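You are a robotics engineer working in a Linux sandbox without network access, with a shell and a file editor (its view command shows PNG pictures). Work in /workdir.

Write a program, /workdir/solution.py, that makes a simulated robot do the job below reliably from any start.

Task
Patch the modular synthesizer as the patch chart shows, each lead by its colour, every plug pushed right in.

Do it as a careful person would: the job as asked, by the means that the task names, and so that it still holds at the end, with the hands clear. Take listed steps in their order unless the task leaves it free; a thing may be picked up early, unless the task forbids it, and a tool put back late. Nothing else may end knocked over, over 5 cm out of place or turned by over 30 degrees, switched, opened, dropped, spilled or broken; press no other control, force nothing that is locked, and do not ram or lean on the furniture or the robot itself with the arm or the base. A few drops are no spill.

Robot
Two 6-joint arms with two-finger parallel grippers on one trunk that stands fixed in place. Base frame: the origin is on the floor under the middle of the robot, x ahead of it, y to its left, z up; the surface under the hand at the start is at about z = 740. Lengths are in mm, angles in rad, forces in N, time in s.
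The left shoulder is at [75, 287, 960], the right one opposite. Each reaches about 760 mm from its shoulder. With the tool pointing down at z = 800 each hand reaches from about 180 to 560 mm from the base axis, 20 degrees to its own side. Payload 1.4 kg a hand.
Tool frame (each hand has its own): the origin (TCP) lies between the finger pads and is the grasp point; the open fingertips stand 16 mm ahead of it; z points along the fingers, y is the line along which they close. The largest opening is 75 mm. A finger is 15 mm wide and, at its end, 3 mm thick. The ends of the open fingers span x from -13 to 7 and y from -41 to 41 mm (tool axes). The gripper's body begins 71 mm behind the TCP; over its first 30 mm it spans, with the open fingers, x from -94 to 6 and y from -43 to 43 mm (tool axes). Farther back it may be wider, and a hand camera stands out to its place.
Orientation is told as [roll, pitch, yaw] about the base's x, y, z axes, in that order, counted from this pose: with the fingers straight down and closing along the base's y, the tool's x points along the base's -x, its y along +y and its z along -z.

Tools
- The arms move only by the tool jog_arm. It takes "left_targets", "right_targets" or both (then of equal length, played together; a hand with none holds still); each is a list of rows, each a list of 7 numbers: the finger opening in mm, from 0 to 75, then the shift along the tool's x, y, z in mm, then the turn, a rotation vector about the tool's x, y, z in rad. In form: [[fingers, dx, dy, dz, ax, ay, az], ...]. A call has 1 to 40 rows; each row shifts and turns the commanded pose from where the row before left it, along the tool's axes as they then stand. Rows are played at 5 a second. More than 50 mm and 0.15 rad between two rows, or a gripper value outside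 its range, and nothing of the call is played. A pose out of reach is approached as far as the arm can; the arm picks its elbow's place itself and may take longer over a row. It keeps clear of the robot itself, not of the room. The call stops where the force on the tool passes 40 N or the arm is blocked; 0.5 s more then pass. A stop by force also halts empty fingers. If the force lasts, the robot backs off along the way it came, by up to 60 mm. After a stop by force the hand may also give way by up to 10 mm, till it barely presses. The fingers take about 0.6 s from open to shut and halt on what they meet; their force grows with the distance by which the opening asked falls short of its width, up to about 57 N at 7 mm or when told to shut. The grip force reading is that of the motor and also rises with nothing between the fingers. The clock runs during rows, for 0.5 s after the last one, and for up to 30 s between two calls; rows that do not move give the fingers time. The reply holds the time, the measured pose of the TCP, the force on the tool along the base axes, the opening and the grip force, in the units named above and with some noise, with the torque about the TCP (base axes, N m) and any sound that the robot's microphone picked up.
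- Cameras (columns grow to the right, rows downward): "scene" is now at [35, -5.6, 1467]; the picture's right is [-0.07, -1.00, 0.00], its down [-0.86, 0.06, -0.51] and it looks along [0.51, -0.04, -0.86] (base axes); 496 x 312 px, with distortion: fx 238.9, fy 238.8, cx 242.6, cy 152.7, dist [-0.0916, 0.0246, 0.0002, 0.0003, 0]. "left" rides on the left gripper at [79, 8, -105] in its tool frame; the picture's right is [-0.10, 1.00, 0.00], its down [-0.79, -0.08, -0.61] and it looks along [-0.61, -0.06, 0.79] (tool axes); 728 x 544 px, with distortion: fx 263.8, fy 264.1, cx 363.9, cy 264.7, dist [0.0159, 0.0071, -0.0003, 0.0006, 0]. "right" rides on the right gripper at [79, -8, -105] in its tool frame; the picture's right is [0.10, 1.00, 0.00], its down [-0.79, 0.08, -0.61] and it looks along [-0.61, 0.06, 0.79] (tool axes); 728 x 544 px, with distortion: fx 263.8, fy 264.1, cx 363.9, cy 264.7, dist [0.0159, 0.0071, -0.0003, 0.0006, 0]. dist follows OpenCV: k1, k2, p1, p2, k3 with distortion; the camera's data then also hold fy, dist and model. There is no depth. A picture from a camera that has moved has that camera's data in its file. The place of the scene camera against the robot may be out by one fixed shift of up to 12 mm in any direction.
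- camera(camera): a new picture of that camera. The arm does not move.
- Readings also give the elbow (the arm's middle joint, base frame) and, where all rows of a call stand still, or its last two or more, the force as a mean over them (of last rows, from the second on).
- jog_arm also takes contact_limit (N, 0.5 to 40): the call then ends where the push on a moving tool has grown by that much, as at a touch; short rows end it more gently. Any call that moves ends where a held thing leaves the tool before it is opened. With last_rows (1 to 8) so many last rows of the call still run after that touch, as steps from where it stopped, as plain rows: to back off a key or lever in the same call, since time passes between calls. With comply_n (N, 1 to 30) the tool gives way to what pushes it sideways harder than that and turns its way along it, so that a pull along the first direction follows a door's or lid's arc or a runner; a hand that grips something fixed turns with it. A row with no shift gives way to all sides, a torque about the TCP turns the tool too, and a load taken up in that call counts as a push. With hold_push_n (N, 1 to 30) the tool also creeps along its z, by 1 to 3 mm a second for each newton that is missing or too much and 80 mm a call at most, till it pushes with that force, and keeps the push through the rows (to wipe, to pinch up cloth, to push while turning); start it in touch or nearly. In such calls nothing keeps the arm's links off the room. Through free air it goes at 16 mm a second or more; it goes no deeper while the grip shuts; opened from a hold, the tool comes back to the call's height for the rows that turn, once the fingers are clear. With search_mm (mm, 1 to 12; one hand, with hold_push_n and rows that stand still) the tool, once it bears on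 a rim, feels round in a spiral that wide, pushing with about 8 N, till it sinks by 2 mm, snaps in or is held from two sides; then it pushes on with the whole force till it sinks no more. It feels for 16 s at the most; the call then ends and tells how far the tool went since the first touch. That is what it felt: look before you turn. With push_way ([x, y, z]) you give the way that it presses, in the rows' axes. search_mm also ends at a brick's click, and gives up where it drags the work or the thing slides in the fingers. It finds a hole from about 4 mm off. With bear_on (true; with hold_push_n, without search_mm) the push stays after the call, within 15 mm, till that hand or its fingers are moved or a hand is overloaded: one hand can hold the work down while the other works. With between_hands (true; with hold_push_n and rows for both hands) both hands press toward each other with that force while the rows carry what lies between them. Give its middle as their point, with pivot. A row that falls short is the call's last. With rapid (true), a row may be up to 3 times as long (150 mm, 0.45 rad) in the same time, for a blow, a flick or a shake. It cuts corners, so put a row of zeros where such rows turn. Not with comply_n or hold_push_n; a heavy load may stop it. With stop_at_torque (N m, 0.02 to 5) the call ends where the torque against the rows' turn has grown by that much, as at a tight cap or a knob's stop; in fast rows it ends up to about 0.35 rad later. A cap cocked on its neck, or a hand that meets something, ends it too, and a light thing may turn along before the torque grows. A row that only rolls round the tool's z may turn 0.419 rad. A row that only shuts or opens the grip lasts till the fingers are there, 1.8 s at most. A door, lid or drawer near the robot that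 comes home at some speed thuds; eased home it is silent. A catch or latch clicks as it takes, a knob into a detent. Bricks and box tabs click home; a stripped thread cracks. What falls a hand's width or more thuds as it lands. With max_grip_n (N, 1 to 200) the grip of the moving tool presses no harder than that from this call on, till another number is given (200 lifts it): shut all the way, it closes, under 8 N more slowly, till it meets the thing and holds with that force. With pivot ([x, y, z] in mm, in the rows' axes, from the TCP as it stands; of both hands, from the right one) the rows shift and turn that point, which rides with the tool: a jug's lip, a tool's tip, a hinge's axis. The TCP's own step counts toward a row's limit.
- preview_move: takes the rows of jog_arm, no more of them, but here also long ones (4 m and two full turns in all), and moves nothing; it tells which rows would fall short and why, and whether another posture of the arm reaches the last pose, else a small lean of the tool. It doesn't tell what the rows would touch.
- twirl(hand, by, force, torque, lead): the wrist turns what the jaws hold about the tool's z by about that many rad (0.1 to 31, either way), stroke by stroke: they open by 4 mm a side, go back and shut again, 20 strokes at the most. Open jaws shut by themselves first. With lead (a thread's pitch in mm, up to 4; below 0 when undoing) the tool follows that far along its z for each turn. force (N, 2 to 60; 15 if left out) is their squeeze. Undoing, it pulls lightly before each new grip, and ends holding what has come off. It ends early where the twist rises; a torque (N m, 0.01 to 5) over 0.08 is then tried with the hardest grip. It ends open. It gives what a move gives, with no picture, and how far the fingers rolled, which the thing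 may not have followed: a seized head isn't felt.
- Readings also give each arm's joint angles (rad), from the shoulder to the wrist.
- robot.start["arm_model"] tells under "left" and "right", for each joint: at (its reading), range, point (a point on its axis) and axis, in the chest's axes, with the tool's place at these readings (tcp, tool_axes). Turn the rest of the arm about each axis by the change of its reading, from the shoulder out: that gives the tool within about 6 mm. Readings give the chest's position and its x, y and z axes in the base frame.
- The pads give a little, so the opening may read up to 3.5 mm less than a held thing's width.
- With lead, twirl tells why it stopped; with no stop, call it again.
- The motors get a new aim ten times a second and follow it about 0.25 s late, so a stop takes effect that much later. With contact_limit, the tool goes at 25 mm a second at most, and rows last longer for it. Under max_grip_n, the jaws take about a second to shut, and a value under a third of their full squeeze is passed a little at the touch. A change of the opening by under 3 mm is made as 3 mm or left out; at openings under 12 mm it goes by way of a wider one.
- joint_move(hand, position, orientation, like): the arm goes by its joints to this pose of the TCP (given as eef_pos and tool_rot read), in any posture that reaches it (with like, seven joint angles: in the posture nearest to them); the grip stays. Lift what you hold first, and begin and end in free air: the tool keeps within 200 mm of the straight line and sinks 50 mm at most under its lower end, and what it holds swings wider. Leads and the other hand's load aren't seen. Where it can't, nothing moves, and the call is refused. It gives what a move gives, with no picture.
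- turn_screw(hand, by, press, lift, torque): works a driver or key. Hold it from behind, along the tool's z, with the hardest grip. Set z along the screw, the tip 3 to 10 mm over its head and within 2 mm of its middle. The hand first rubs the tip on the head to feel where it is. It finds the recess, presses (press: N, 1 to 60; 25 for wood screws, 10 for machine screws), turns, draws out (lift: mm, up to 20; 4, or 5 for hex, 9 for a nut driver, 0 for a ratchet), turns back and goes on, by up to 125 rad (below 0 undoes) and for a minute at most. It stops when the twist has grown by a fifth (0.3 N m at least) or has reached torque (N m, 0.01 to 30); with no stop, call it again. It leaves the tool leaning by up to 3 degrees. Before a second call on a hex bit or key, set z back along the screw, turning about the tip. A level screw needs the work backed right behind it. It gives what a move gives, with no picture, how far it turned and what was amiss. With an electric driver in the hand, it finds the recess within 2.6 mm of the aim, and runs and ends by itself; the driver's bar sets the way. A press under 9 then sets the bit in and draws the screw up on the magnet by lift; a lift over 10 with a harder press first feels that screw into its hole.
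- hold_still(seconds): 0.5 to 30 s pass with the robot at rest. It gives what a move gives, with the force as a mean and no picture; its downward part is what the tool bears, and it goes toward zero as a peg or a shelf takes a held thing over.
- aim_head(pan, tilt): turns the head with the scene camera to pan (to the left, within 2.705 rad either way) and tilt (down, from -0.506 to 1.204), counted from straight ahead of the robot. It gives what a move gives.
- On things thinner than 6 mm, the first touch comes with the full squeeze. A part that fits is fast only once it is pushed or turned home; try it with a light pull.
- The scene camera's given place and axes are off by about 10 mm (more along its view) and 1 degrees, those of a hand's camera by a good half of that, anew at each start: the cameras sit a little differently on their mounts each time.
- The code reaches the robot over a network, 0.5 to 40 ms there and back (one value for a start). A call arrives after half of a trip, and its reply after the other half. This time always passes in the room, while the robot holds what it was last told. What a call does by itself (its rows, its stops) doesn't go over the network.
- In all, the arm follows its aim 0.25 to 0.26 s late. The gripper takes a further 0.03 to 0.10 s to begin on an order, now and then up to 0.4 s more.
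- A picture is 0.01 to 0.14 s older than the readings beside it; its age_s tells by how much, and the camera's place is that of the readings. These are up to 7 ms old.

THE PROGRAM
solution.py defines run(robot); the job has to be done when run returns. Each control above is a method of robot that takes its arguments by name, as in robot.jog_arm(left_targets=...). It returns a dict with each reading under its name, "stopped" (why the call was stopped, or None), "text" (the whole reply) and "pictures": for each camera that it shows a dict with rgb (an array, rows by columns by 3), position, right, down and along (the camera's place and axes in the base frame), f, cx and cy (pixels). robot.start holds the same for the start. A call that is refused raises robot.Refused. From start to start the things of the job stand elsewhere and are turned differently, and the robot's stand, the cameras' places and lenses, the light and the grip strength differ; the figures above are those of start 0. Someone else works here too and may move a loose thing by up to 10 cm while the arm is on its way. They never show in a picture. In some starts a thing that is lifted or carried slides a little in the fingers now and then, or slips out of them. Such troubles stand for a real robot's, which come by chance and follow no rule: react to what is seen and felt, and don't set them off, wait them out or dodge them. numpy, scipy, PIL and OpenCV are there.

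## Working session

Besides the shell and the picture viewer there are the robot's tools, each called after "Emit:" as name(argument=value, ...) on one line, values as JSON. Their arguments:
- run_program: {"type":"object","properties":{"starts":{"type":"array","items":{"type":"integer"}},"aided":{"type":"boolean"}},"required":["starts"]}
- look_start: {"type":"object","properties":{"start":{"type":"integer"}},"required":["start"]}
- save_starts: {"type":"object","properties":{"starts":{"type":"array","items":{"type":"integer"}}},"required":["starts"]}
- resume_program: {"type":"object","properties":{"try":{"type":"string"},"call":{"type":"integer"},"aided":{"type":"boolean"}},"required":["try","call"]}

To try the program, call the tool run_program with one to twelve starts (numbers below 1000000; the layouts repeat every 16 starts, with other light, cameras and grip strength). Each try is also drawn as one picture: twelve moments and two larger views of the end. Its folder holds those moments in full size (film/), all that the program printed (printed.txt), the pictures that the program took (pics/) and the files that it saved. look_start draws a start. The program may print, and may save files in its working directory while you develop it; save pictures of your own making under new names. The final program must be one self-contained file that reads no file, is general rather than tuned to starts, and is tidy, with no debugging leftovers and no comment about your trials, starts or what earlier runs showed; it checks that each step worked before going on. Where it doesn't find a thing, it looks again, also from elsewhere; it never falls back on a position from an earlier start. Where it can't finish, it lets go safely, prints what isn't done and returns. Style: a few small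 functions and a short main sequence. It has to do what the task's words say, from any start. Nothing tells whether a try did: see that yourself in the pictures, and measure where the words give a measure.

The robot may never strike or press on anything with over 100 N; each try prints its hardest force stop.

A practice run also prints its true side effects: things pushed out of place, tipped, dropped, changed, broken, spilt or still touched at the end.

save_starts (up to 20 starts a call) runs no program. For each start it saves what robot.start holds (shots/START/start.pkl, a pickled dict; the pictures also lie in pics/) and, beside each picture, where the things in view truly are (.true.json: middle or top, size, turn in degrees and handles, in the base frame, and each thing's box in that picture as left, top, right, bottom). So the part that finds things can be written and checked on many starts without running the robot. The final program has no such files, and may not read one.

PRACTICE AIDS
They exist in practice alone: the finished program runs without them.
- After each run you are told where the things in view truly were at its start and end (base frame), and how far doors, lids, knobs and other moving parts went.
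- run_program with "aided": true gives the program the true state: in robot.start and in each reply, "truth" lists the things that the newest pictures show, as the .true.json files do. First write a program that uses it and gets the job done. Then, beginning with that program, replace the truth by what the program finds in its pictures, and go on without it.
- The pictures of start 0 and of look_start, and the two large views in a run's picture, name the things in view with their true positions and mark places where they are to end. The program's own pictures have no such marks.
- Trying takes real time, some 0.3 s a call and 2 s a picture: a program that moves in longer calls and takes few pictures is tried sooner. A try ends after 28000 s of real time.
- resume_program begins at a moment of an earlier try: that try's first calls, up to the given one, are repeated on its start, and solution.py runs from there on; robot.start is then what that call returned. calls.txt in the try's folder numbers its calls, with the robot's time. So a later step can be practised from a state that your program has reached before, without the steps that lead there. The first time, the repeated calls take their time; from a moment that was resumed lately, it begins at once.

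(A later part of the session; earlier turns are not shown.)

```bash
cd /workdir; cat src/a_geom.py src/b_world.py src/f_bench.py
```

```text
"""Patch the modular synthesizer as its patch chart shows.

Everything is reckoned in the panel's frame: origin in the middle of the panel's top, x toward the knobs,
y to the left, z up. Lengths are in mm.
"""
import contextlib
import functools
import itertools

import cv2
import numpy as np
from scipy.sparse.csgraph import dijkstra
from scipy.spatial.distance import cdist
from scipy.spatial.transform import Rotation

DOWN = np.diag([-1.0, 1.0, -1.0])
UP = np.array([0.0, 0.0, 1.0])
TRUNK = [((-500, -426, 0), (162, 426, 860)), ((-500, -90, 0), (20, 90, 2000))]    # boxes in the base frame


# ---------------------------------------------------------------- geometry

def unit(v):
    return v / (np.linalg.norm(v, axis=-1, keepdims=True) + 1e-12)


def rot(vector):
    return Rotation.from_rotvec(vector).as_matrix()


def rotvec(R):
    return Rotation.from_matrix(R).as_rotvec()


def euler(axes, *angles):
    return Rotation.from_euler(axes, np.stack(np.broadcast_arrays(*angles), -1)).as_matrix()


def pose(R, place, point=(0, 0, 0)):
    """The pose, or poses, with axes R that bring the own `point` to `place`."""
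    p = place - (R @ np.asarray(point, float)[..., None])[..., 0]
    T = np.zeros(p.shape[:-1] + (4, 4))
    T[..., :3, :3], T[..., :3, 3], T[..., 3, 3] = R, p, 1
    return T


def shifted(T, by):
    return pose(T[..., :3, :3], T[..., :3, 3] + by)


def nudged(T, d):
    return pose(rot(d[:3]) @ T[:3, :3], T[:3, 3] + d[3:])


def between(A, B):
    """The turn and the shift that lead from pose A to pose B."""
    return np.r_[rotvec(B[:3, :3] @ A[:3, :3].T), B[:3, 3] - A[:3, 3]]


def apply(T, points):
    moved = np.atleast_2d(points) @ np.swapaxes(T[..., :3, :3], -1, -2) + T[..., None, :3, 3]
    return moved[..., 0, :] if np.ndim(points) == 1 else moved


def inv(T):
    return np.linalg.inv(T)


def leaning(heading, lean):
    """Tool axes with the fingers leaning from straight down toward `heading`, the camera behind them."""
    return euler('ZY', np.radians(heading), -np.radians(lean)) @ DOWN


def grid(*axes):
    return np.stack(np.meshgrid(*axes, indexing='ij'), -1).reshape(-1, len(axes)).astype(float)


class Linkage:
    """Closed-form kinematics of one arm, in the base frame."""
    UPPER, FORE, BEND, WRIST, TCP = 264.0, 252.25, 0.2402, 74.1, np.array([44.0, 0.0, 166.3])
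    LOW = np.array([-2.0, -0.4, 0.52, -1.44, 0.15, -1.98])
    HIGH = np.array([2.0, 1.95, 2.75, 1.44, 2.99, 1.98])
    LEVERS = np.array([500, 500, 400, 350, 350, 300])    # about how far the hand goes for each joint's radian
    # Balls that fill the forearm and the wrist (link, place across and along it) and the hand, and their radii.
    LINKS = np.array([(0, -51, 20), (0, -30, 145), (0, -7, 216), (0, 0, 256), (1, 0, 65), (1, -66, 72)])
    HAND = np.array([(-42, 0, -151), (-45, 0, -65), (86, 0, -118), *grid((-80, -9), (-54, 54), [-58]), *grid([-5], (-36, 36), [5])])
    RADII = np.array([86, 40, 44, 52, 37, 37, 33, 40, 10, 14, 14, 14, 14, 10, 10])

    def __init__(self, side):
        self.foot = np.array([60.1, 300.0 * side, 960.0])

    def reach_out(self, q):
        """The elbow, the forearm's end and the wrist's centre."""
        fore = q[..., 1] + q[..., 2] - self.BEND
        angles = np.stack([q[..., 1], fore, fore + self.BEND + q[..., 3]], -1)
        lengths = np.array([self.UPPER, self.FORE, self.WRIST])
        out, up = 20 + np.cumsum(lengths * np.sin(angles), -1), np.cumsum(lengths * np.cos(angles), -1)
        return self.foot + np.stack([out * np.cos(q[..., :1]), out * np.sin(q[..., :1]), up], -1)

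    def fk(self, q):
        R = euler('ZYX', q[..., 0], q[..., 1:4].sum(-1) - np.pi, np.pi / 2 - q[..., 4]) @ leaning(-np.degrees(q[..., 5]), 0)
        return pose(R, self.reach_out(q)[..., 2, :], -self.TCP)

    def balls(self, q):
        points, (link, x, z) = self.reach_out(q), self.LINKS.T
        along = unit(np.diff(points, axis=-2))[..., link, :]
        across = np.cross(unit(np.cross(UP, points[..., 2:, :] - self.foot)), along)
        return np.concatenate([points[..., link, :] + x[:, None] * across + z[:, None] * along, apply(self.fk(q), self.HAND)], -2)

    def room(self, q, others):
        """How far the arm is from being stopped short of the trunk or of the other arm's balls."""
        balls = self.balls(q)
        gaps = (np.linalg.norm(balls[..., None, :] - others, axis=-1) - self.RADII).min(-1)
        return (np.minimum(gaps, distance(balls, TRUNK)) - self.RADII).min(-1) - 10

    def ik(self, T):
        w = apply(T, -self.TCP) - self.foot
        q1 = np.arctan2(w[..., 1], w[..., 0])
        pitch, side, roll = Rotation.from_matrix(euler('ZY', -q1, 0) @ T[..., :3, :3] @ DOWN).as_euler('YXZ').T
        out = np.hypot(w[..., 0], w[..., 1]) - 20 + self.WRIST * np.sin(pitch)
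        up = w[..., 2] + self.WRIST * np.cos(pitch)
        cos = (out ** 2 + up ** 2 - self.UPPER ** 2 - self.FORE ** 2) / (2 * self.UPPER * self.FORE)
        bend = np.arccos(np.clip(cos, -1, 1)) - np.maximum(cos - 1, 0)
        q2 = np.arctan2(out, up) - np.arctan2(self.FORE * np.sin(bend), self.UPPER + self.FORE * np.cos(bend))
        q3 = bend + self.BEND
        return np.stack([q1, q2, q3, pitch + np.pi - q2 - q3, np.pi / 2 - side, -roll], -1)

    def slack(self, q):
        """How far the joints are from their nearest limit; below 0 the pose is out of reach."""
        return np.minimum(q - self.LOW, self.HIGH - q).min(-1)

    def slopes(self, q, point):
        """How the tool's `point` moves with each joint."""
        return (apply(self.fk(q + 1e-5 * np.eye(6)), point) - apply(self.fk(q), point)).T / 1e-5


def tool_reading(reply, hand):
    return pose(euler('xyz', *reply[hand + '_tool_rot']) @ DOWN, np.array(reply[hand + '_eef_pos']))


# ---------------------------------------------------------------- the synthesizer, the plugs and the gripper

PANEL_HEIGHT, TABLE = 790.0, -50.0
JACKS = np.array([(x, 160 - 80 * module + y, 0.6) for module in range(5)
                  for x, y in ((-39.25, 20), (-39.25, -20), (-1.25, 0))])
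# Each lead's jacks. In this order, no plug in the front row stands in the way of a later one in the back row.
CHART = {'red': (0, 5), 'yellow': (1, 8), 'blue': (4, 11), 'pink': (7, 14), 'green': (10, 12)}
RADIUS, SLEEVE, PIN = 5.5, 13.0, 27.0    # a plug's radius; from its sleeve's middle to the sleeve's end and the pin's tip
HOLD = np.array([-1.0, 0.0, 11.0])       # where a plug is gripped, in the tool's frame
BEHIND = 2.5                             # how far that is behind the sleeve's middle

# Obstacles are boxes, from their lowest to their highest corner: table, case, knobs, chart, tape recorder.
FIXTURES = [((-2000, -2000, -500), (2000, 2000, TABLE)), ((-66, -215, -99), (66, 215, 1)),
            ((24, -190, -99), (44, 190, 11)), ((260, -350, -99), (400, 350, 300)), ((-150, 480, -99), (400, 900, 80))]

# Sections through a finger: z, x of its back, thickness at the front and at the back.
FINGER = [(16, -8, 3, 3), (-10, -30, 8, 9), (-38, -60, 19, 27), (-50, -95, 23, 33), (-70, -95, 23, 33)]
HOUSING = [((-94, 6), (-44, 44), (-94, -70)), ((-79, -9), (-35, 35), (-200, -94)),
           ((-9, 73), (-12, 12), (-128, -116)), ((73, 97), (-22, 22), (-128, -102))]


def gripper_blocks(gap):
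    """The gripper as blocks of eight corners in the tool's frame; the camera and its stalk come last."""
    sections = np.array([[(6, 0, z), (6, front, z), (x, 0, z), (x, back, z)] for z, x, front, back in FINGER], float)
    finger = np.concatenate([sections[:-1], sections[1:]], 1) + [0, gap / 2, 0]
    return np.concatenate([finger, finger * [1, -1, 1], [grid(*box) for box in HOUSING]])


@functools.lru_cache()
def gripper_points(gap):
    u = grid(*[np.linspace(0, 1, 4)] * 3)[:, None]
    weights = np.where(grid(*[(0, 1)] * 3), u, 1 - u).prod(-1)
    return (weights @ gripper_blocks(gap)).reshape(-1, 3)


def distance(points, boxes):
    """How far the points are outside the nearest box."""
    x, y, z = np.moveaxis(points, -1, 0).astype(np.float32, order='C')
    nearest = np.inf
    for (x0, y0, z0), (x1, y1, z1) in np.float32(boxes):
        across = np.maximum(np.maximum(x0 - x, x - x1), np.maximum(y0 - y, y - y1))
        nearest = np.minimum(nearest, np.maximum(across, np.maximum(z0 - z, z - z1)))
    return nearest


def clearance(T, gap, boxes):
    """The room that the gripper has at the poses T. Its fingertips may touch what is under them."""
    points = gripper_points(gap)
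    return distance(apply(T, points) + np.outer(np.clip(points[:, 2] + 6, 0, 12), UP), boxes).min(-1)


# ---------------------------------------------------------------- looking around

PROUD = 2    # a plug that seems to stand higher than this is pushed again


def seated(jack):
    return Plug(JACKS[jack] + SLEEVE * UP, -UP)


def standing(sights, jack):
    """By how much the plug in this jack stands proud; None if no sight shows a plug there."""
    plug = seated(jack).refit(sights, (0.1, 1.5, 4, 0.002, 0.03), 0)
    off = plug.middle - seated(jack).middle
    note('standing?', jack, off, plug.scores)
    return off[2] if plug.scores.max() > 0.5 and np.hypot(*off[:2]) < 3.5 and off[2] > -4 else None


class Lost(Exception):
    """The job can't go on."""


class Bench:
    """The two arms, and what is known of the synthesizer and the table."""
    # Views for calibration: y of the target, then turn, slant, distance and roll of the camera.
    CALIBRATION = [(80, 0, 15, 250, -60), (80, 0, 15, 250, 60), (40, 0, 30, 300, 0), (80, 30, 35, 260, 0),
                   (-40, 10, 60, 260, 0), (120, -20, 50, 220, 0)]

    def __init__(self, robot):
        self.arms = left, right = Arm(robot, 'left'), Arm(robot, 'right')
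        self.robot, left.other, right.other = robot, right, left
        self.out = set()        # the arms that aren't parked
        self.home = None        # the panel's first pose in the base frame
        self.plugged = {}       # for each jack that holds a plug, its colour
        self.proud = {}         # and by how much it seems to stand proud
        self.pressed = set()    # the jacks whose plug has had a second push
        self.views = []         # the latest views of the table
        self.misses = []        # where a plug of the present lead couldn't be taken

    def boxes(self, cords=False, also=()):
        """The obstacles, `also` plugs in these jacks; with `cords`, the room that the loops over the panel take up."""
        low, high = ((-20, -50, 0), (120, 50, 100)) if cords else ((-7, -7, 0), (7, 7, 45))
        return FIXTURES + [(JACKS[jack] + low, JACKS[jack] + high) for jack in (*self.plugged, *also)]

    def jacks_of(self, colour):
        return [jack for jack in self.plugged if self.plugged[jack] == colour]

    def done(self, colour):
        return all(self.plugged.get(jack) == colour and self.proud[jack] <= PROUD for jack in CHART[colour])

    def check(self, views, jacks):
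        """Note which of the plugs in these jacks stand proud, and forget those whose jack shows empty."""
        views = [view for view in views if view.placed]
        empty = [tuple(jack) for view in views for jack in hole_centres(view, view.T)[0]]
        sights = [(view, np.max([colour_map(view, colour) for colour in CHART], 0)) for view in views]
        for jack in jacks if views else ():
            proud = standing(sights, jack)
            if proud is not None:
                self.proud[jack] = max(self.proud[jack], proud - 1.5 * (jack in self.pressed))
            elif tuple(JACKS[jack]) in empty:
                note('EMPTY', jack)
                del self.plugged[jack]

    def park(self, arm):
        if arm in self.out:
            arm.gap = 75
            if arm.travel(arm.tool(arm.parked), self.boxes(True), 40, 60):
                self.out.remove(arm)

    def go(self, arm, goal, room=40, pace=60, cords=False, avoid=()):
        """Bring the hand to the goal. The other one makes way, unless it holds a plug."""
        if not arm.other.holds():
            self.park(arm.other)
        self.out.add(arm)
        return arm.travel(goal, [*self.boxes(cords), *avoid], room, pace)

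    def go_both(self, goals):
        """Move both hands at once, or else one after the other. True if they have arrived and still hold their plugs."""
        arrived = (sweep({arm: arm.route(goal, self.boxes(), 30, None) for arm, goal in goals.items()}, 40)
                   or self.arms[0].cramped() and all(self.go(arm, goal, 30, 30) for arm, goal in reversed(goals.items())))
        return arrived and self.both_hold()

    def both_hold(self):
        return all(arm.holds() for arm in self.arms)

    def view(self, arm, target, *how, avoid=(), unlike=()):
        arm.gap = 75
        self.go(arm, arm.viewpoint(np.array(target, float), [*self.boxes(True), *avoid], unlike, *how), cords=True, avoid=avoid)
        return arm.look()

    def calibrate_arm(self, arm):
        """Let the arm learn its errors from views of the panel; those that fail get a second go. True if that worked."""
        left = self.CALIBRATION
        for _ in range(2):
            left = [(y, *how) for y, *how in left if not self.view(arm, (-20, y * arm.side, 0), *how).placed]
        return len(left) <= 2

    def calibrate(self):
        """Find the panel with the head's camera, then with each hand's."""
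        for pan in (0, 0.5, -0.5):
            for arm in self.arms:
                self.park(arm)
                sweep({arm: [arm.parked]}, 60)
            self.robot.aim_head(pan=pan, tilt=0.95)
            picture = self.robot.camera(camera='scene')['pictures']['scene']
            fit, panel = find_panel(View(picture, camera_pose(picture)))
            if fit > 0.6:
                for arm in self.arms:
                    arm.given_panel, arm.errors, arm.cov = panel, np.zeros(16), Arm.DOUBT
                if all(map(self.calibrate_arm, self.arms)):
                    return
        raise Lost("the synthesizer's panel can't be found")

    def check_panel(self):
        """See that the panel is where it is expected, or else find it anew."""
        if not any(self.survey(-90, y).placed for y in (0, -80, 80)):
            self.calibrate()

    def slid(self, points):
        """Where the points are in the frame that the panel had at first."""
        return apply(inv(self.home) @ self.arms[0].panel(), points)

    def site(self):
        """The place in front of the synthesizer that both hands reach best, and the way to the robot's left."""
        places, shoulders = grid((-150, -240), range(-160, 161, 10), [0]), np.array([arm.shoulder() for arm in self.arms]) * [1, 1, 0]
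        reach = np.linalg.norm(places[:, None] - shoulders, axis=2)
        return places[np.argmin(np.square(reach - 440).sum(1))], unit(shoulders[0] - shoulders[1])

    def nearest(self, place, bias=0):
        """The arm on this place's side; one that is out counts as nearer by `bias`."""
        aside = apply(self.arms[0].panel(), np.array(place, float))[1]
        return max(self.arms, key=lambda arm: arm.side * aside + bias * (arm in self.out))

    def survey(self, x, y, turn=0, slant=30, far=310, unlike=()):
        view = self.view(self.nearest((x, y, 0), 240 * (x < 60)), (x, y, TABLE / 2), turn, slant, far, unlike=unlike)
        self.views = self.views[-3:] + [view]
        return view

    def loose(self, sights):
        """The plugs that the sights show on the table or on the synthesizer; those that were missed twice come last."""
        def allowed(points):
            return self.slid(points)[..., 0] < np.where(points[..., 2] < TABLE + 15, 195, 80)

        return sorted(find_plugs(sights, (-340, -440, TABLE + RADIUS), (240, 340, 40), allowed, 0.45), key=self.given_up)

    def given_up(self, plug):
        return sum(np.linalg.norm(plug.middle - miss) < 15 for miss in self.misses) >= 2

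    def search(self, colour):
        """Look at place after place till loose plugs of this colour show well, also at a second look. Gives them,
        the sights of them and True; or else the doubtful plug with the most cord in view, its sights and False."""
        places = [(-150, 0), (-110, -220), (-130, 210), (130, -60), (60, -260), (110, 180), (-20, 0), (-250, -100), (-250, 130)]
        doubtful = []
        for place in sorted(places, key=lambda place: colour != 'blue' or place != (130, -60)):
            sights = sights_of([self.survey(*place)], colour)
            plugs = self.loose(sights)
            note('found', *plugs)
            if plugs:
                sights += sights_of([self.survey(*plugs[0].middle[:2], 25, 20, 240, self.views[-1:])], colour)
                plugs = self.loose(sights)
                good = [plug for plug in plugs if plug.scores[-1] > 0.55 and plug.score() > 0.65 and not self.given_up(plug)]
                note('again', *good)
                if good:
                    return good, sights, True
                doubtful += [([plug], sights, False) for plug in plugs if plug.scores.min() > 0.39]
        return max(doubtful, key=lambda found: len(lying_cord(*found[0], found[1])), default=([], [], False))

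    def clutter(self, points):
        """How much lies on the table at these points, from 0 to 1."""
        amounts = np.zeros(points.shape[:-1])
        for view in self.views:
            odd = np.linalg.norm((view.tint - np.float32([0.27, -0.4])) / np.float32([0.25, 0.4]), axis=-1) > 1
            seen = view.read(view.layers((2 * np.float32(odd) - 1) * view.free), points)
            amounts = np.where(seen != 0, seen, amounts)
        return (amounts + 1) / 2
```

```bash
cd /workdir; cat src/c_view.py src/d_plug.py; cat dev/final.py; grep -n "def halt" -A12 dev/sol_051.py; cat dev/x7.py
```

```text
# ---------------------------------------------------------------- pictures and the panel in them

def camera_pose(picture):
    u, _, vt = np.linalg.svd(np.array([picture['right'], picture['down'], picture['along']]).T)
    return pose(u @ vt, np.array(picture['position']))


class View:
    """A picture, the pose T of its camera and a mask of what the robot itself doesn't hide."""

    def __init__(self, picture, T):
        self.T, self.K = T, np.array([[picture['f'], 0, picture['cx']], [0, picture['fy'], picture['cy']], [0, 0, 1]])
        source = cv2.initUndistortRectifyMap(self.K, np.array(picture['dist']), None, self.K, picture['rgb'].shape[1::-1], cv2.CV_32F)
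        smooth = cv2.GaussianBlur(picture['rgb'].astype(np.float32), (0, 0), 0.6)
        self.image = cv2.remap(smooth, *source, cv2.INTER_LINEAR, borderMode=cv2.BORDER_REPLICATE)
        self.log = np.log(self.image + 8)
        self.tint = self.log[..., ::2] - self.log[..., 1:2]
        self.free = cv2.remap(np.ones_like(source[0]), *source, cv2.INTER_NEAREST)

    def project(self, points, T=None):
        P = (self.K @ inv(self.T if T is None else T)[:3]).astype(points.dtype)
        u, v, w = P[:, :3] @ points.reshape(-1, 3).T + P[:, 3:]
        return np.stack([u, v] / np.maximum(w, 1), -1).reshape(points.shape[:-1] + (2,))

    def slopes(self, points, T):
        """Where the points are seen, and how that changes as the camera turns and shifts."""
        at = self.project(points, T)
        return at, np.stack([self.project(points, nudged(T, d)) - at for d in 1e-4 * np.eye(6)], -1) / 1e-4

    def cover(self, blocks):
        """A mask that is 0 where these convex sets of points show."""
        mask = np.ones_like(self.free)
        for block in blocks:
            block = block[apply(inv(self.T), block)[:, 2] > 5]
            if len(block):
                cv2.fillConvexPoly(mask, cv2.convexHull(self.project(block).clip(-9000, 9000).round().astype(np.int32)), 0)
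        return mask

    def layers(self, image):
        """The image for points above the panel, and for those below it, which the synthesizer's case may hide."""
        return np.dstack([image, image * self.cover([grid(np.linspace(-66, 66, 12), np.linspace(-215, 215, 40), [0])])])

    def read(self, layers, points):
        values = sample(layers, self.project(points))
        return np.where(points[..., 2] < -2, values[..., 1], values[..., 0])


def sample(image, pixels):
    values = cv2.remap(image, pixels.reshape(len(pixels), -1, 2).astype(np.float32), None, cv2.INTER_LINEAR)
    return values.reshape(pixels.shape[:-1] + image.shape[2:])


def find_panel(view):
    """The panel's pose in the base frame by its pattern of light and dark modules, and how well that fits."""
    cell, cheek, modules = 4.0, (70, 45, 30), [(170, 155, 140), (150, 150, 155), (60, 75, 105), (55, 55, 60)]
    pattern = np.full((40, 108, 3), cheek, np.float32)
    pattern[36:] = 150, 115, 70
    for i, shade in enumerate((0, 2, 1, 3, 0)):
        pattern[4:36, 4 + 20 * i:24 + 20 * i] = modules[shade]
    ground = grid(np.arange(100, 850, cell), np.arange(-800, 800, cell), [0]).reshape(-1, 400, 3)
    best = (-1, None)
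    for yaw in np.radians(np.arange(-75, 76, 2.5)):
        frame = pose(rot(yaw * UP), PANEL_HEIGHT * UP)
        above = sample(view.log, view.project(apply(frame, ground)))
        _, fit, _, (col, row) = cv2.minMaxLoc(cv2.matchTemplate(above, np.log(pattern + 8), cv2.TM_CCOEFF_NORMED))
        if fit > best[0]:
            best = fit, pose(frame[:3, :3], apply(frame, ground[row, col] + cell * np.array([19.5, 53.5, 0])))
    return best


def panel_edges():
    """Points on the panel's edges, the way to their brighter side and the colour channel that shows it."""
    rows = [(x, y, 0, 0, side, 0, 0) for y, side in ((120, 1), (40, -1), (-40, 1), (-120, -1)) for x in range(-61, 62, 5)]
    for y in grid((160, 0, -160), range(-35, 36, 5)).sum(1):
        rows += [(-64.25, y, -0.7, 1, 0, 0, 2), (65.1, y, 0.7, -1, 0, 0, 2)]
    rows = np.array(rows)
    return rows[:, :3], rows[:, 3:6], rows[:, 6].astype(int)


EDGE_AT, EDGE_SIDE, EDGE_CHANNEL = panel_edges()


def edge_profiles(view, T, reach):
    """The rise in brightness across each edge point, by half pixels; how the points move; which are in view."""
    at, slopes = view.slopes(EDGE_AT, T)
    along = unit(view.project(EDGE_AT + np.cross(EDGE_SIDE, 0.5 * UP), T) - at)
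    across = along[:, ::-1] * [-1, 1]
    across *= np.sign(((view.project(EDGE_AT + 0.5 * EDGE_SIDE, T) - at) * across).sum(1, keepdims=True))
    line = at[:, None] + np.arange(-reach - 2, reach + 2.1, 0.5)[:, None] * across[:, None]
    profile = sum(sample(view.log, line + k * along[:, None]) for k in (-1.5, 0, 1.5)) / 3
    light = np.exp(profile[np.arange(len(at)), :, EDGE_CHANNEL])
    rise = 2 * (light[:, 6:-2] - light[:, 2:-6]) / (light[:, 8:] + light[:, :-8])
    seen = (sample(view.free, line) > 0.9) & (apply(inv(T), EDGE_AT)[:, 2:] > 30)
    seen = seen[:, 8:] & seen[:, :-8]
    return rise * seen, np.einsum('ij,ijk->ik', across, slopes), seen[:, 2 * reach]


def hole_centres(view, T):
    """The jacks whose holes show, and the holes' pixels."""
    offsets = grid(np.linspace(-4, 4, 33), np.linspace(-4, 4, 33), [0])
    radius = np.linalg.norm(offsets, axis=1)
    pixels = view.project(JACKS[:, None] + offsets, T)
    light = sample(view.image, pixels).max(-1)
    rim, dark = np.percentile(light[:, radius > 3], 25, axis=1), light[:, radius < 2.5].min(1)
    size = np.linalg.svd(pixels[:, [32, -33]] - pixels[:, :1], compute_uv=False)[:, 1]
    shows = (sample(view.free, pixels) > 0.9).all(1) & (dark < 0.7 * rim) & (rim - dark > 8) & (size > 3.5)
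    weight = (np.clip((dark + rim)[:, None] / 2 - light, 0, None) * (radius < 3.8))[shows, :, None]
    return JACKS[shows], (pixels[shows] * weight).sum(1) / weight.sum(1)


def climb(score, cov, rounds, count):
    """The offset from zero with the best score, by ever narrower random draws."""
    draw, mean = np.random.default_rng(0), np.zeros(len(cov))
    for step in range(rounds):
        tries = draw.multivariate_normal(mean, cov, count)
        best = tries[np.argsort(-score(tries, step))[:count // 12]]
        mean, cov = best.mean(0), 1.25 * np.cov(best.T) + 0.1 * cov
    return mean


def fit_camera(view, doubt, share):
    """The camera's pose by the panel's edges and holes, and its covariance; None unless this share of the edges fits."""
    rise, slopes, _ = edge_profiles(view, view.T, 70)
    maps = [cv2.GaussianBlur(np.clip(rise - 0.08, 0, 0.3), (0, 1), blur) for blur in np.geomspace(20, 3, 12)]

    def score(tries, step):
        return maps[step][np.arange(len(rise)), np.clip(np.rint(2 * tries @ slopes.T).astype(int) + 140, 0, 280)].sum(1)

    T = nudged(view.T, climb(score, doubt, 12, 800))
    for reach in (8, 5, 4, 3, 2, 2):
        rise, slopes, seen = edge_profiles(view, T, reach + 1)
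        peak = np.argmax(rise[:, 2:-2], 1) + 2
        a, b, c = (rise[np.arange(len(peak)), peak + i] for i in (-1, 0, 1))
        edge = (b > 0.15) & (b >= a) & (b >= c) & (a > 0) & (c > 0)
        jacks, holes = hole_centres(view, T) if reach <= 3 else (JACKS[:0], np.zeros((0, 2)))
        at, hole_slopes = view.slopes(jacks, T)
        A = np.vstack([slopes[edge], hole_slopes.reshape(-1, 6)])
        off = np.r_[((peak + 0.5 * (a - c) / np.minimum(a - 2 * b + c, -1e-6)) / 2 - reach - 1)[edge], (holes - at).ravel()]
        worth, d = np.r_[np.ones(edge.sum()), np.full(holes.size, 8)], np.zeros(6)
        for _ in range(5):
            weight = worth / (1 + ((off - A @ d) / (0.25 * reach)) ** 2) ** 2
            firmness = A.T @ (A * weight[:, None]) + inv(doubt)
            d = np.linalg.solve(firmness, A.T @ (weight * off) - inv(doubt) @ between(view.T, T))
        T = nudged(T, d)
    fits = (np.abs(off - A @ d) < 0.8)[:edge.sum()].sum()
    view.fit = fits, seen.sum(), len(jacks)
    return (T, inv(firmness)) if fits > share * max(110, seen.sum()) else None


# ---------------------------------------------------------------- plugs in the pictures

# Colours as (log red/green, log blue/green): the leads, and the wood, panel and wall behind them.
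TINTS = {'red': (1.15, -0.17), 'yellow': (0.24, -1.4), 'blue': (-0.33, 0.46), 'green': (-0.75, -0.65), 'pink': (0.68, 0.3)}
BACKDROPS = [(0.22, -0.33), (0.08, -0.08), (0.38, 0.1), (0.55, -0.45)]
BLUE_MODULE, ITS_TINT = grid((-66, 66), (-122, -38), [0]), (-0.2, 0.24)


def colour_map(view, colour):
    """How much each pixel is of the lead's colour, from -1 to 1."""
    red, blue = cv2.split(view.tint)

    def share(back_red, back_blue):
        way = TINTS[colour][0] - back_red, TINTS[colour][1] - back_blue
        return ((red - back_red) * way[0] + (blue - back_blue) * way[1]) / (way[0] ** 2 + way[1] ** 2 + 1e-3)

    core = np.all([share(*other) > 0.45 for other in BACKDROPS + [t for name, t in TINTS.items() if name != colour]], 0)
    core &= (share(*ITS_TINT) > 0.45) | (view.cover([BLUE_MODULE]) > 0)
    away = cv2.distanceTransform((~core).astype(np.uint8), cv2.DIST_L2, 5)
    weight, *around = (cv2.GaussianBlur(np.float32(away > 2.5) * part, (0, 0), 2) for part in (1, red, blue))
    rim = np.clip((share(*(around / (weight + 1e-6))) - 0.45) / 0.3, -1, 1)
    return view.layers(np.where(away > 2.5, -1, np.where(weight < 0.01, 1, rim)).astype(np.float32))


# Points on a plug's outline (along it, across it, toward its rim), the way out there, and the part: side, end, tail.
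OUTLINE = np.array([(s, (5.2 + s / 55) * side, 0, 0, side, 0, 0) for s in (-11, -6, -1, 4, 8, 11.5) for side in (-1, 1)]
                   + [(SLEEVE, t, np.sqrt(27.5 - t * t), 1, 0, 0, 1) for t in (-3.4, -2, -0.7, 0.7, 2, 3.4)]
                   + [(s, (5.4 + s / 7.2) * side, 0, 0, side, 0, 2) for s in (-16, -19, -22, -25) for side in (-1, 1)])


def agreement(view, colours, middles, axes):
    """How well each outline point lies on an edge of the colour, for plugs with these middles and axes."""
    ray = middles - view.T[:3, 3]
    across = unit(np.cross(axes, ray))
    rim = np.cross(across, axes) * -np.sign((axes * ray).sum(-1, keepdims=True))
    pixel = np.linalg.norm(ray[0]) / view.K[0, 0]
    probes = OUTLINE[:, None, :3] + OUTLINE[:, None, 3:6] * np.array([[-pixel], [pixel], [-2.4], [3]])
    values = view.read(colours, np.float32(middles)[:, None] + np.float32(probes.reshape(-1, 3)) @ np.float32(np.stack([axes, across, rim], 1)))
    return values.reshape(len(ray), -1, 4) @ [0.25, -0.25, 0.25, -0.25]


def plug_frame(axis):
    """Axes with z along the plug and x as far upward as can be."""
    y = unit(np.cross(axis, UP + [1e-3, 0, 0]))
    return np.stack([np.cross(y, axis), y, axis], -1)


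class Plug:
    """A plug by its sleeve's middle and its axis toward the pin; `scores` tell how well each sight shows it."""

    def __init__(self, middle, axis, scores=()):
        self.middle, self.axis, self.scores = middle, axis, np.array(scores)

    def moved(self, T):
        return Plug(apply(T, self.middle), T[..., :3, :3] @ self.axis, self.scores)

    def along(self, mm):
        return self.middle + np.multiply.outer(mm, self.axis)

    def lies(self):
        return self.middle[2] < TABLE + 2 * RADIUS and abs(self.axis[2]) < 0.25

    def score(self):
        """Off the table it takes two sights to place a plug."""
        return np.sort(np.r_[0, self.scores])[-1 if self.lies() else -2]

    def refit(self, sights, spread=(3, 3, 3, 0.25, 0.25), lying=1):
        """The plug near this one that fits best in the sights, pairs of a view and its colour map. The spread is in
        depth, across and along the plug as the last sight shows it, then in tilt, the first two ways."""
        across = unit(np.cross(self.axis, self.middle - sights[-1][0].T[:3, 3]))
        frame = np.array([np.cross(across, self.axis), across, self.axis])

        def vary(d):
            return self.middle + d[:, :3] @ frame, unit(self.axis + d[:, 3:] @ frame[:2])

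        def score(d, _):
            middles, axes = vary(d)
            height, tilt = middles[:, 2] - TABLE - RADIUS, np.abs(axes[:, 2])
            unlikely = np.minimum(0.02 * np.abs(height) + 0.4 * tilt, 0.2) + 0.1 * np.maximum(-1.5 - height, 0)
            fit = sum(agreement(*sight, middles, axes).mean(1) for sight in sights)
            return fit - lying * unlikely - 0.005 * ((d / spread) ** 2).sum(1)

        middles, axes = vary(climb(score, np.diag(np.square(spread)), 9, 240)[None])
        agree = np.array([agreement(*sight, middles, axes)[0] for sight in sights])
        parts = np.sort([agree[:, OUTLINE[:, 6] == part].mean(1) for part in range(3)], 0)
        return Plug(middles[0], axes[0], (parts[0] + parts[1]) / 2)


def sights_of(views, colour):
    return [(view, colour_map(view, colour)) for view in views]


def plug_near(spot, sights):
    """The plug that fits best around this spot, whichever way it points."""
    draw = np.random.default_rng(0)
    axes = unit(draw.normal(size=(1500, 3)) * [1, 1, 0.1 if spot[2] < TABLE + 2 * RADIUS else 1])
    middles = spot + axes * draw.uniform(-12, 12, (1500, 1)) + draw.normal(size=(1500, 3)) * [1.2, 1.2, 0.5]
    best = np.argmax(sum(agreement(*sight, middles, axes).mean(1) for sight in sights))
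    fits = [Plug(middles[best], sign * axes[best]).refit(sights) for sign in (1, -1)]
    return max(fits, key=lambda fit: fit.scores.sum())


def stands_out(plug, sights):
    """False if what looks like a plug is only a part of some larger thing of its colour."""
    view, colours = sights[np.argmax(plug.scores)]
    around = plug.middle + grid(range(-44, 45, 2), range(-44, 45, 2), [0])
    return not plug.lies() or (view.read(colours, around[None]) > 0).mean() < 0.27


def in_line(plug, other, sights):
    """True if the sight that shows the plug best shows the other one at the same spot."""
    best = np.argmax(plug.scores)
    eye = sights[best][0].T[:3, 3]
    return other.scores[best] > 0.4 and np.linalg.norm(np.cross(unit(plug.middle - eye), other.along([-8, 0, 8]) - eye), axis=1).min() < 8


def find_plugs(sights, low, high, allowed, least):
    """The plugs that the sights show between the corners `low` and `high`, where they are `allowed`, and with the
    `least` score or more; the best first."""
    space = np.float32(np.stack(np.meshgrid(*map(np.arange, low, high, (4, 4, 5)), indexing='ij'), -1))
    widths = [np.zeros(space.shape[:3])]
    for view, colours in sights:
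        thick = view.layers(cv2.distanceTransform(np.uint8(colours[..., 0] > 0), cv2.DIST_L2, 5))
        radius = view.read(thick, space) * ((space - view.T[:3, 3]) @ view.T[:3, 2]) / view.K[0, 0]
        widths.append(np.minimum(radius, 3 * RADIUS - 1.5 * radius))
    second, first = np.sort(widths, 0)[-2:]
    width = np.where(space[..., 2] > TABLE + RADIUS, second, np.maximum(0.9 * first, 1.1 * second))
    crowding = cv2.blur(np.float32(width[..., 0] > 3.2), (23, 23))[..., None]
    space, rank, plugs = space[width > 3.2], (width * (1 - crowding) ** 2)[width > 3.2], []
    left = (distance(space, FIXTURES[:2]) > 2) & allowed(space)
    while left.any() and len(plugs) < 10:
        spot = space[np.argmax(rank * left)]
        plugs.append(plug_near(spot, sights))
        left &= np.linalg.norm(space[:, None] - np.vstack([spot, plugs[-1].along([-16, -8, 0, 8])]), axis=-1).min(1) > 11
    plugs.sort(key=lambda plug: np.maximum(plug.scores, 0).sum(), reverse=True)
    plugs = [plug for i, plug in enumerate(plugs) if plug.score() > least and allowed(plug.middle) and stands_out(plug, sights)
             and not any(in_line(plug, better, sights) for better in plugs[:i])]
    return sorted(plugs, key=Plug.score, reverse=True)


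def lying_cord(plug, sights):
    """Straight stretches of cord that all the sights show on the table near the plug, as if they were plugs."""
    points = plug.middle * [1, 1, 0] + grid(range(-130, 131, 2), range(-130, 131, 2), [TABLE + 2])
    points = points[np.min([view.read(colours, points[None])[0] for view, colours in sights], 0) > 0]
    stretches = []
    for point in points[np.linalg.norm(points - plug.middle, axis=1) > 60][::8]:
        near = points[np.linalg.norm(points - point, axis=1) < 16]
        _, spread, ways = np.linalg.svd(near - near.mean(0))
        if len(near) > 12 and spread[1] < 0.25 * spread[0]:
            stretches.append(Plug(near.mean(0) + (RADIUS - 2) * UP, ways[0], [1]))
    return stretches


def trace_cord(plug, sights, other_end):
    """Points along the plug's cord. Where no sight shows it, it is taken to run toward its other end."""
    gaps = [(view, cv2.distanceTransform(np.uint8(colours[..., 0] < 0), cv2.DIST_L2, 5)) for view, colours in sights]
    draw, points, way = np.random.default_rng(0), [plug.along(-24)], -plug.axis
    for _ in range(15):
        ways = unit(way + 0.4 * draw.normal(size=(400, 3)))
        ahead = points[-1] + ways[:, None] * np.linspace(4, 20, 5)[:, None]
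        off = sum(np.minimum(sample(gap, view.project(ahead)), 5).mean(1) for view, gap in gaps)
        way = ways[np.argmin(off - ways @ (way + 3.5 * unit(other_end - points[-1])))]
        points.append(points[-1] + 10 * way)
    return np.array(points)
# builds the final solution.py from src, without the development lines
import glob,re,ast,sys
s=''.join(open(f).read() for f in sorted(glob.glob('/workdir/src/[a-y]_*.py')))
drop=re.compile(r'\s*(note\(|mark\(|dev_\w+\(|view\.fit =|if fit: view\.off|mover\.why)')
s=''.join(l for l in s.splitlines(True) if not drop.match(l))
s=s.replace('except mover.robot.Refused as why:','except mover.robot.Refused:')
ast.parse(s); assert not re.search(r'\b(note|mark|dev_\w+|truth|open)\(',s)
open(sys.argv[1] if sys.argv[1:] else '/workdir/solution.py','w').write(s); print(len(s.splitlines()),'lines; longest',max(map(len,s.splitlines())))
622:    def halt(self):
623-        """Let the arm come to rest and aim it at where it then is."""
624-        self.read(self.robot.hold_still(seconds=0.5))
625-        self.aim = self.joints
626-        position, orientation, like = (self.reply[self.hand + name] for name in ('_eef_pos', '_tool_rot', '_joint angles'))
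627-        with contextlib.suppress(self.robot.Refused):
628-            self.read(self.robot.joint_move(hand=self.hand, position=position, orientation=orientation, like=like))
629-
630-    def line(self, goal):
631-        """Poses on the way to the goal: the grip goes straight while the joints turn the tool evenly."""
632-        turns = self.tool(np.linspace(self.joints, self.solve(goal), 25))[:, :3, :3]
633-        return pose(turns, np.linspace(self.at(), apply(goal, HOLD), 25), HOLD)
634-

def run(robot):
    bench = Bench(robot)
    restore(bench, '051_start126', 118)
    arm = bench.arms[1]
    arm.nudge(shifted(arm.tool(), (-10, 0, 0)))
    def out(mm, n=1):
        way = unit(arm.linkage.reach_out(arm.joints)[1] - arm.linkage.foot) @ arm.linkage.fk(arm.joints)[:3, :3]
        r = robot.jog_arm(right_targets=[[22, *(way * mm / n), 0, 0, 0]] * n); arm.read(r)
        print(mm, r['right_joint angles'], r['right_eef_pos'], [l[60:130] for l in r['text'].split('\n') if 'reach' in l or 'stopped' in l])
    for mm in (3, 3, 3, 3, -5, -5, -10, 20, -20, 30, -30, 40, -40):
        out(mm)
```

```bash
cd /workdir; ls runs | tail -20; ls shots | head -40; cat shots/0/pics/000_scene.true.json 2>/dev/null | head -80; ls shots/0 shots/0/pics
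```

```text
049_start94
050_start94
051_start110
051_start126
051_start142
051_start158
051_start35
051_start48
051_start51
051_start54
051_start56
051_start60
051_start73
051_start75
052_start126
053_start126
054_start126
055_start126
056_start126
057_start126
0
1
10
11
12
13
14
15
2
3
4
5
6
7
8
9
{"time_s": 0.0, "things": [{"name": "red patch lead", "centre": [386.0, -170.0, 743.0], "corners": [[383.0, -245.0, 745.0], [424.0, -234.0, 745.0], [387.0, -113.0, 742.0], [356.0, -120.0, 742.0]], "top_z": 745.0, "box": [269, 159, 307, 181]}, {"name": "red plug", "centre": [430.0, -256.0, 745.0], "size": [11.0, 11.0, 50.0], "yaw": -166.0, "tilt": 90, "foot_top_z": [740.0, 751.0]}, {"name": "red plug", "centre": [389.0, -267.0, 745.0], "size": [11.0, 11.0, 50.0], "yaw": -166.0, "tilt": 90, "foot_top_z": [740.0, 751.0]}, {"name": "yellow patch lead", "centre": [354.0, 64.0, 745.0], "corners": [[365.0, 10.0, 747.0], [396.0, 24.0, 743.0], [337.0, 137.0, 745.0], [300.0, 114.0, 747.0]], "top_z": 747.0, "box": [196, 173, 235, 203]}, {"name": "yellow plug", "centre": [288.0, 134.0, 746.0], "size": [11.0, 11.0, 50.0], "yaw": 31.0, "tilt": 86, "foot_top_z": [738.0, 754.0], "box": [190, 202, 203, 211]}, {"name": "yellow plug", "centre": [325.0, 157.0, 745.0], "size": [11.0, 11.0, 50.0], "yaw": 30.0, "tilt": 90, "foot_top_z": [739.0, 752.0], "box": [182, 192, 196, 201]}, {"name": "blue patch lead", "centre": [688.0, 13.0, 743.0], "corners": [[702.0, -61.0, 745.0], [710.0, 68.0, 742.0], [676.0, 69.0, 742.0], [660.0, -57.0, 745.0]], "top_z": 745.0, "box": [210, 104, 244, 114]}, {"name": "blue plug", "centre": [700.0, -84.0, 745.0], "size": [11.0, 11.0, 50.0], "yaw": 175.0, "tilt": 90, "foot_top_z": [740.0, 751.0], "box": [244, 103, 256, 106]}, {"name": "blue plug", "centre": [658.0, -80.0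, 745.0], "size": [11.0, 11.0, 50.0], "yaw": 175.0, "tilt": 90, "foot_top_z": [740.0, 751.0], "box": [244, 111, 257, 113]}, {"name": "green patch lead", "centre": [353.0, 40.0, 744.0], "corners": [[341.0, -21.0, 742.0], [400.0, 94.0, 747.0], [369.0, 116.0, 747.0], [313.0, -4.0, 742.0]], "top_z": 747.0, "box": [201, 173, 244, 197]}, {"name": "green plug", "centre": [379.0, 137.0, 746.0], "size": [11.0, 11.0, 50.0], "yaw": -26.0, "tilt": 87, "foot_top_z": [739.0, 753.0], "box": [189, 178, 202, 184]}, {"name": "green plug", "centre": [409.0, 115.0, 746.0], "size": [11.0, 11.0, 50.0], "yaw": -23.0, "tilt": 87, "foot_top_z": [739.0, 753.0]}, {"name": "pink patch lead", "centre": [312.0, 35.0, 745.0], "corners": [[326.0, -38.0, 747.0], [332.0, 91.0, 748.0], [302.0, 94.0, 742.0], [292.0, -36.0, 745.0]], "top_z": 750.0, "box": [207, 189, 250, 204]}, {"name": "pink plug", "centre": [326.0, -61.0, 746.0], "size": [11.0, 11.0, 50.0], "yaw": 179.0, "tilt": 87, "foot_top_z": [738.0, 754.0], "box": [249, 188, 264, 192]}, {"name": "pink plug", "centre": [293.0, -59.0, 745.0], "size": [11.0, 11.0, 50.0], "yaw": -178.0, "tilt": 90, "foot_top_z": [739.0, 752.0], "box": [250, 197, 265, 202]}, {"name": "modular synthesizer", "centre": [536.0, -40.0, 770.0], "size": [430.0, 136.0, 61.0], "yaw": -91.0, "tilt": 0, "foot_top_z": [740.0, 801.0], "box": [195, 115, 304, 156]}]}shots/0:
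pics
start.pkl

shots/0/pics:
000_left.json
000_left.png
000_left.true.json
000_right.json
000_right.png
000_right.true.json
000_scene.json
000_scene.png
000_scene.true.json
```

View /workdir/start0/pics/000_scene.png

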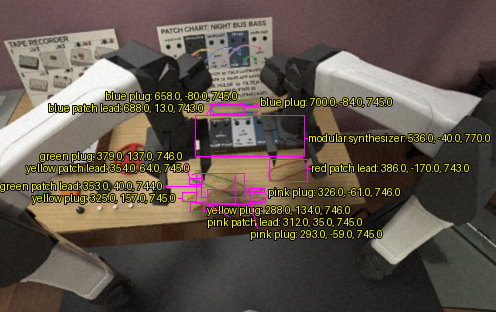

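```bash
cd /workdir; ls runs | head -30; ls runs/001_start0/pics 2>/dev/null | head -40; ls v | head -50
```

```text
002_start1
003_start1
004_start1
005_start1
006_start1
007_start1
008_start1
009_start1
010_start1
011_start1
012_start1
013_start1
014_start14
014_start3
014_start6
014_start9
015_start0
015_start1
015_start10
015_start11
015_start12
015_start13
015_start15
015_start2
015_start4
015_start5
015_start7
015_start8
016_start14
016_start9
a.png
b.png
c.png
scenes.png
```

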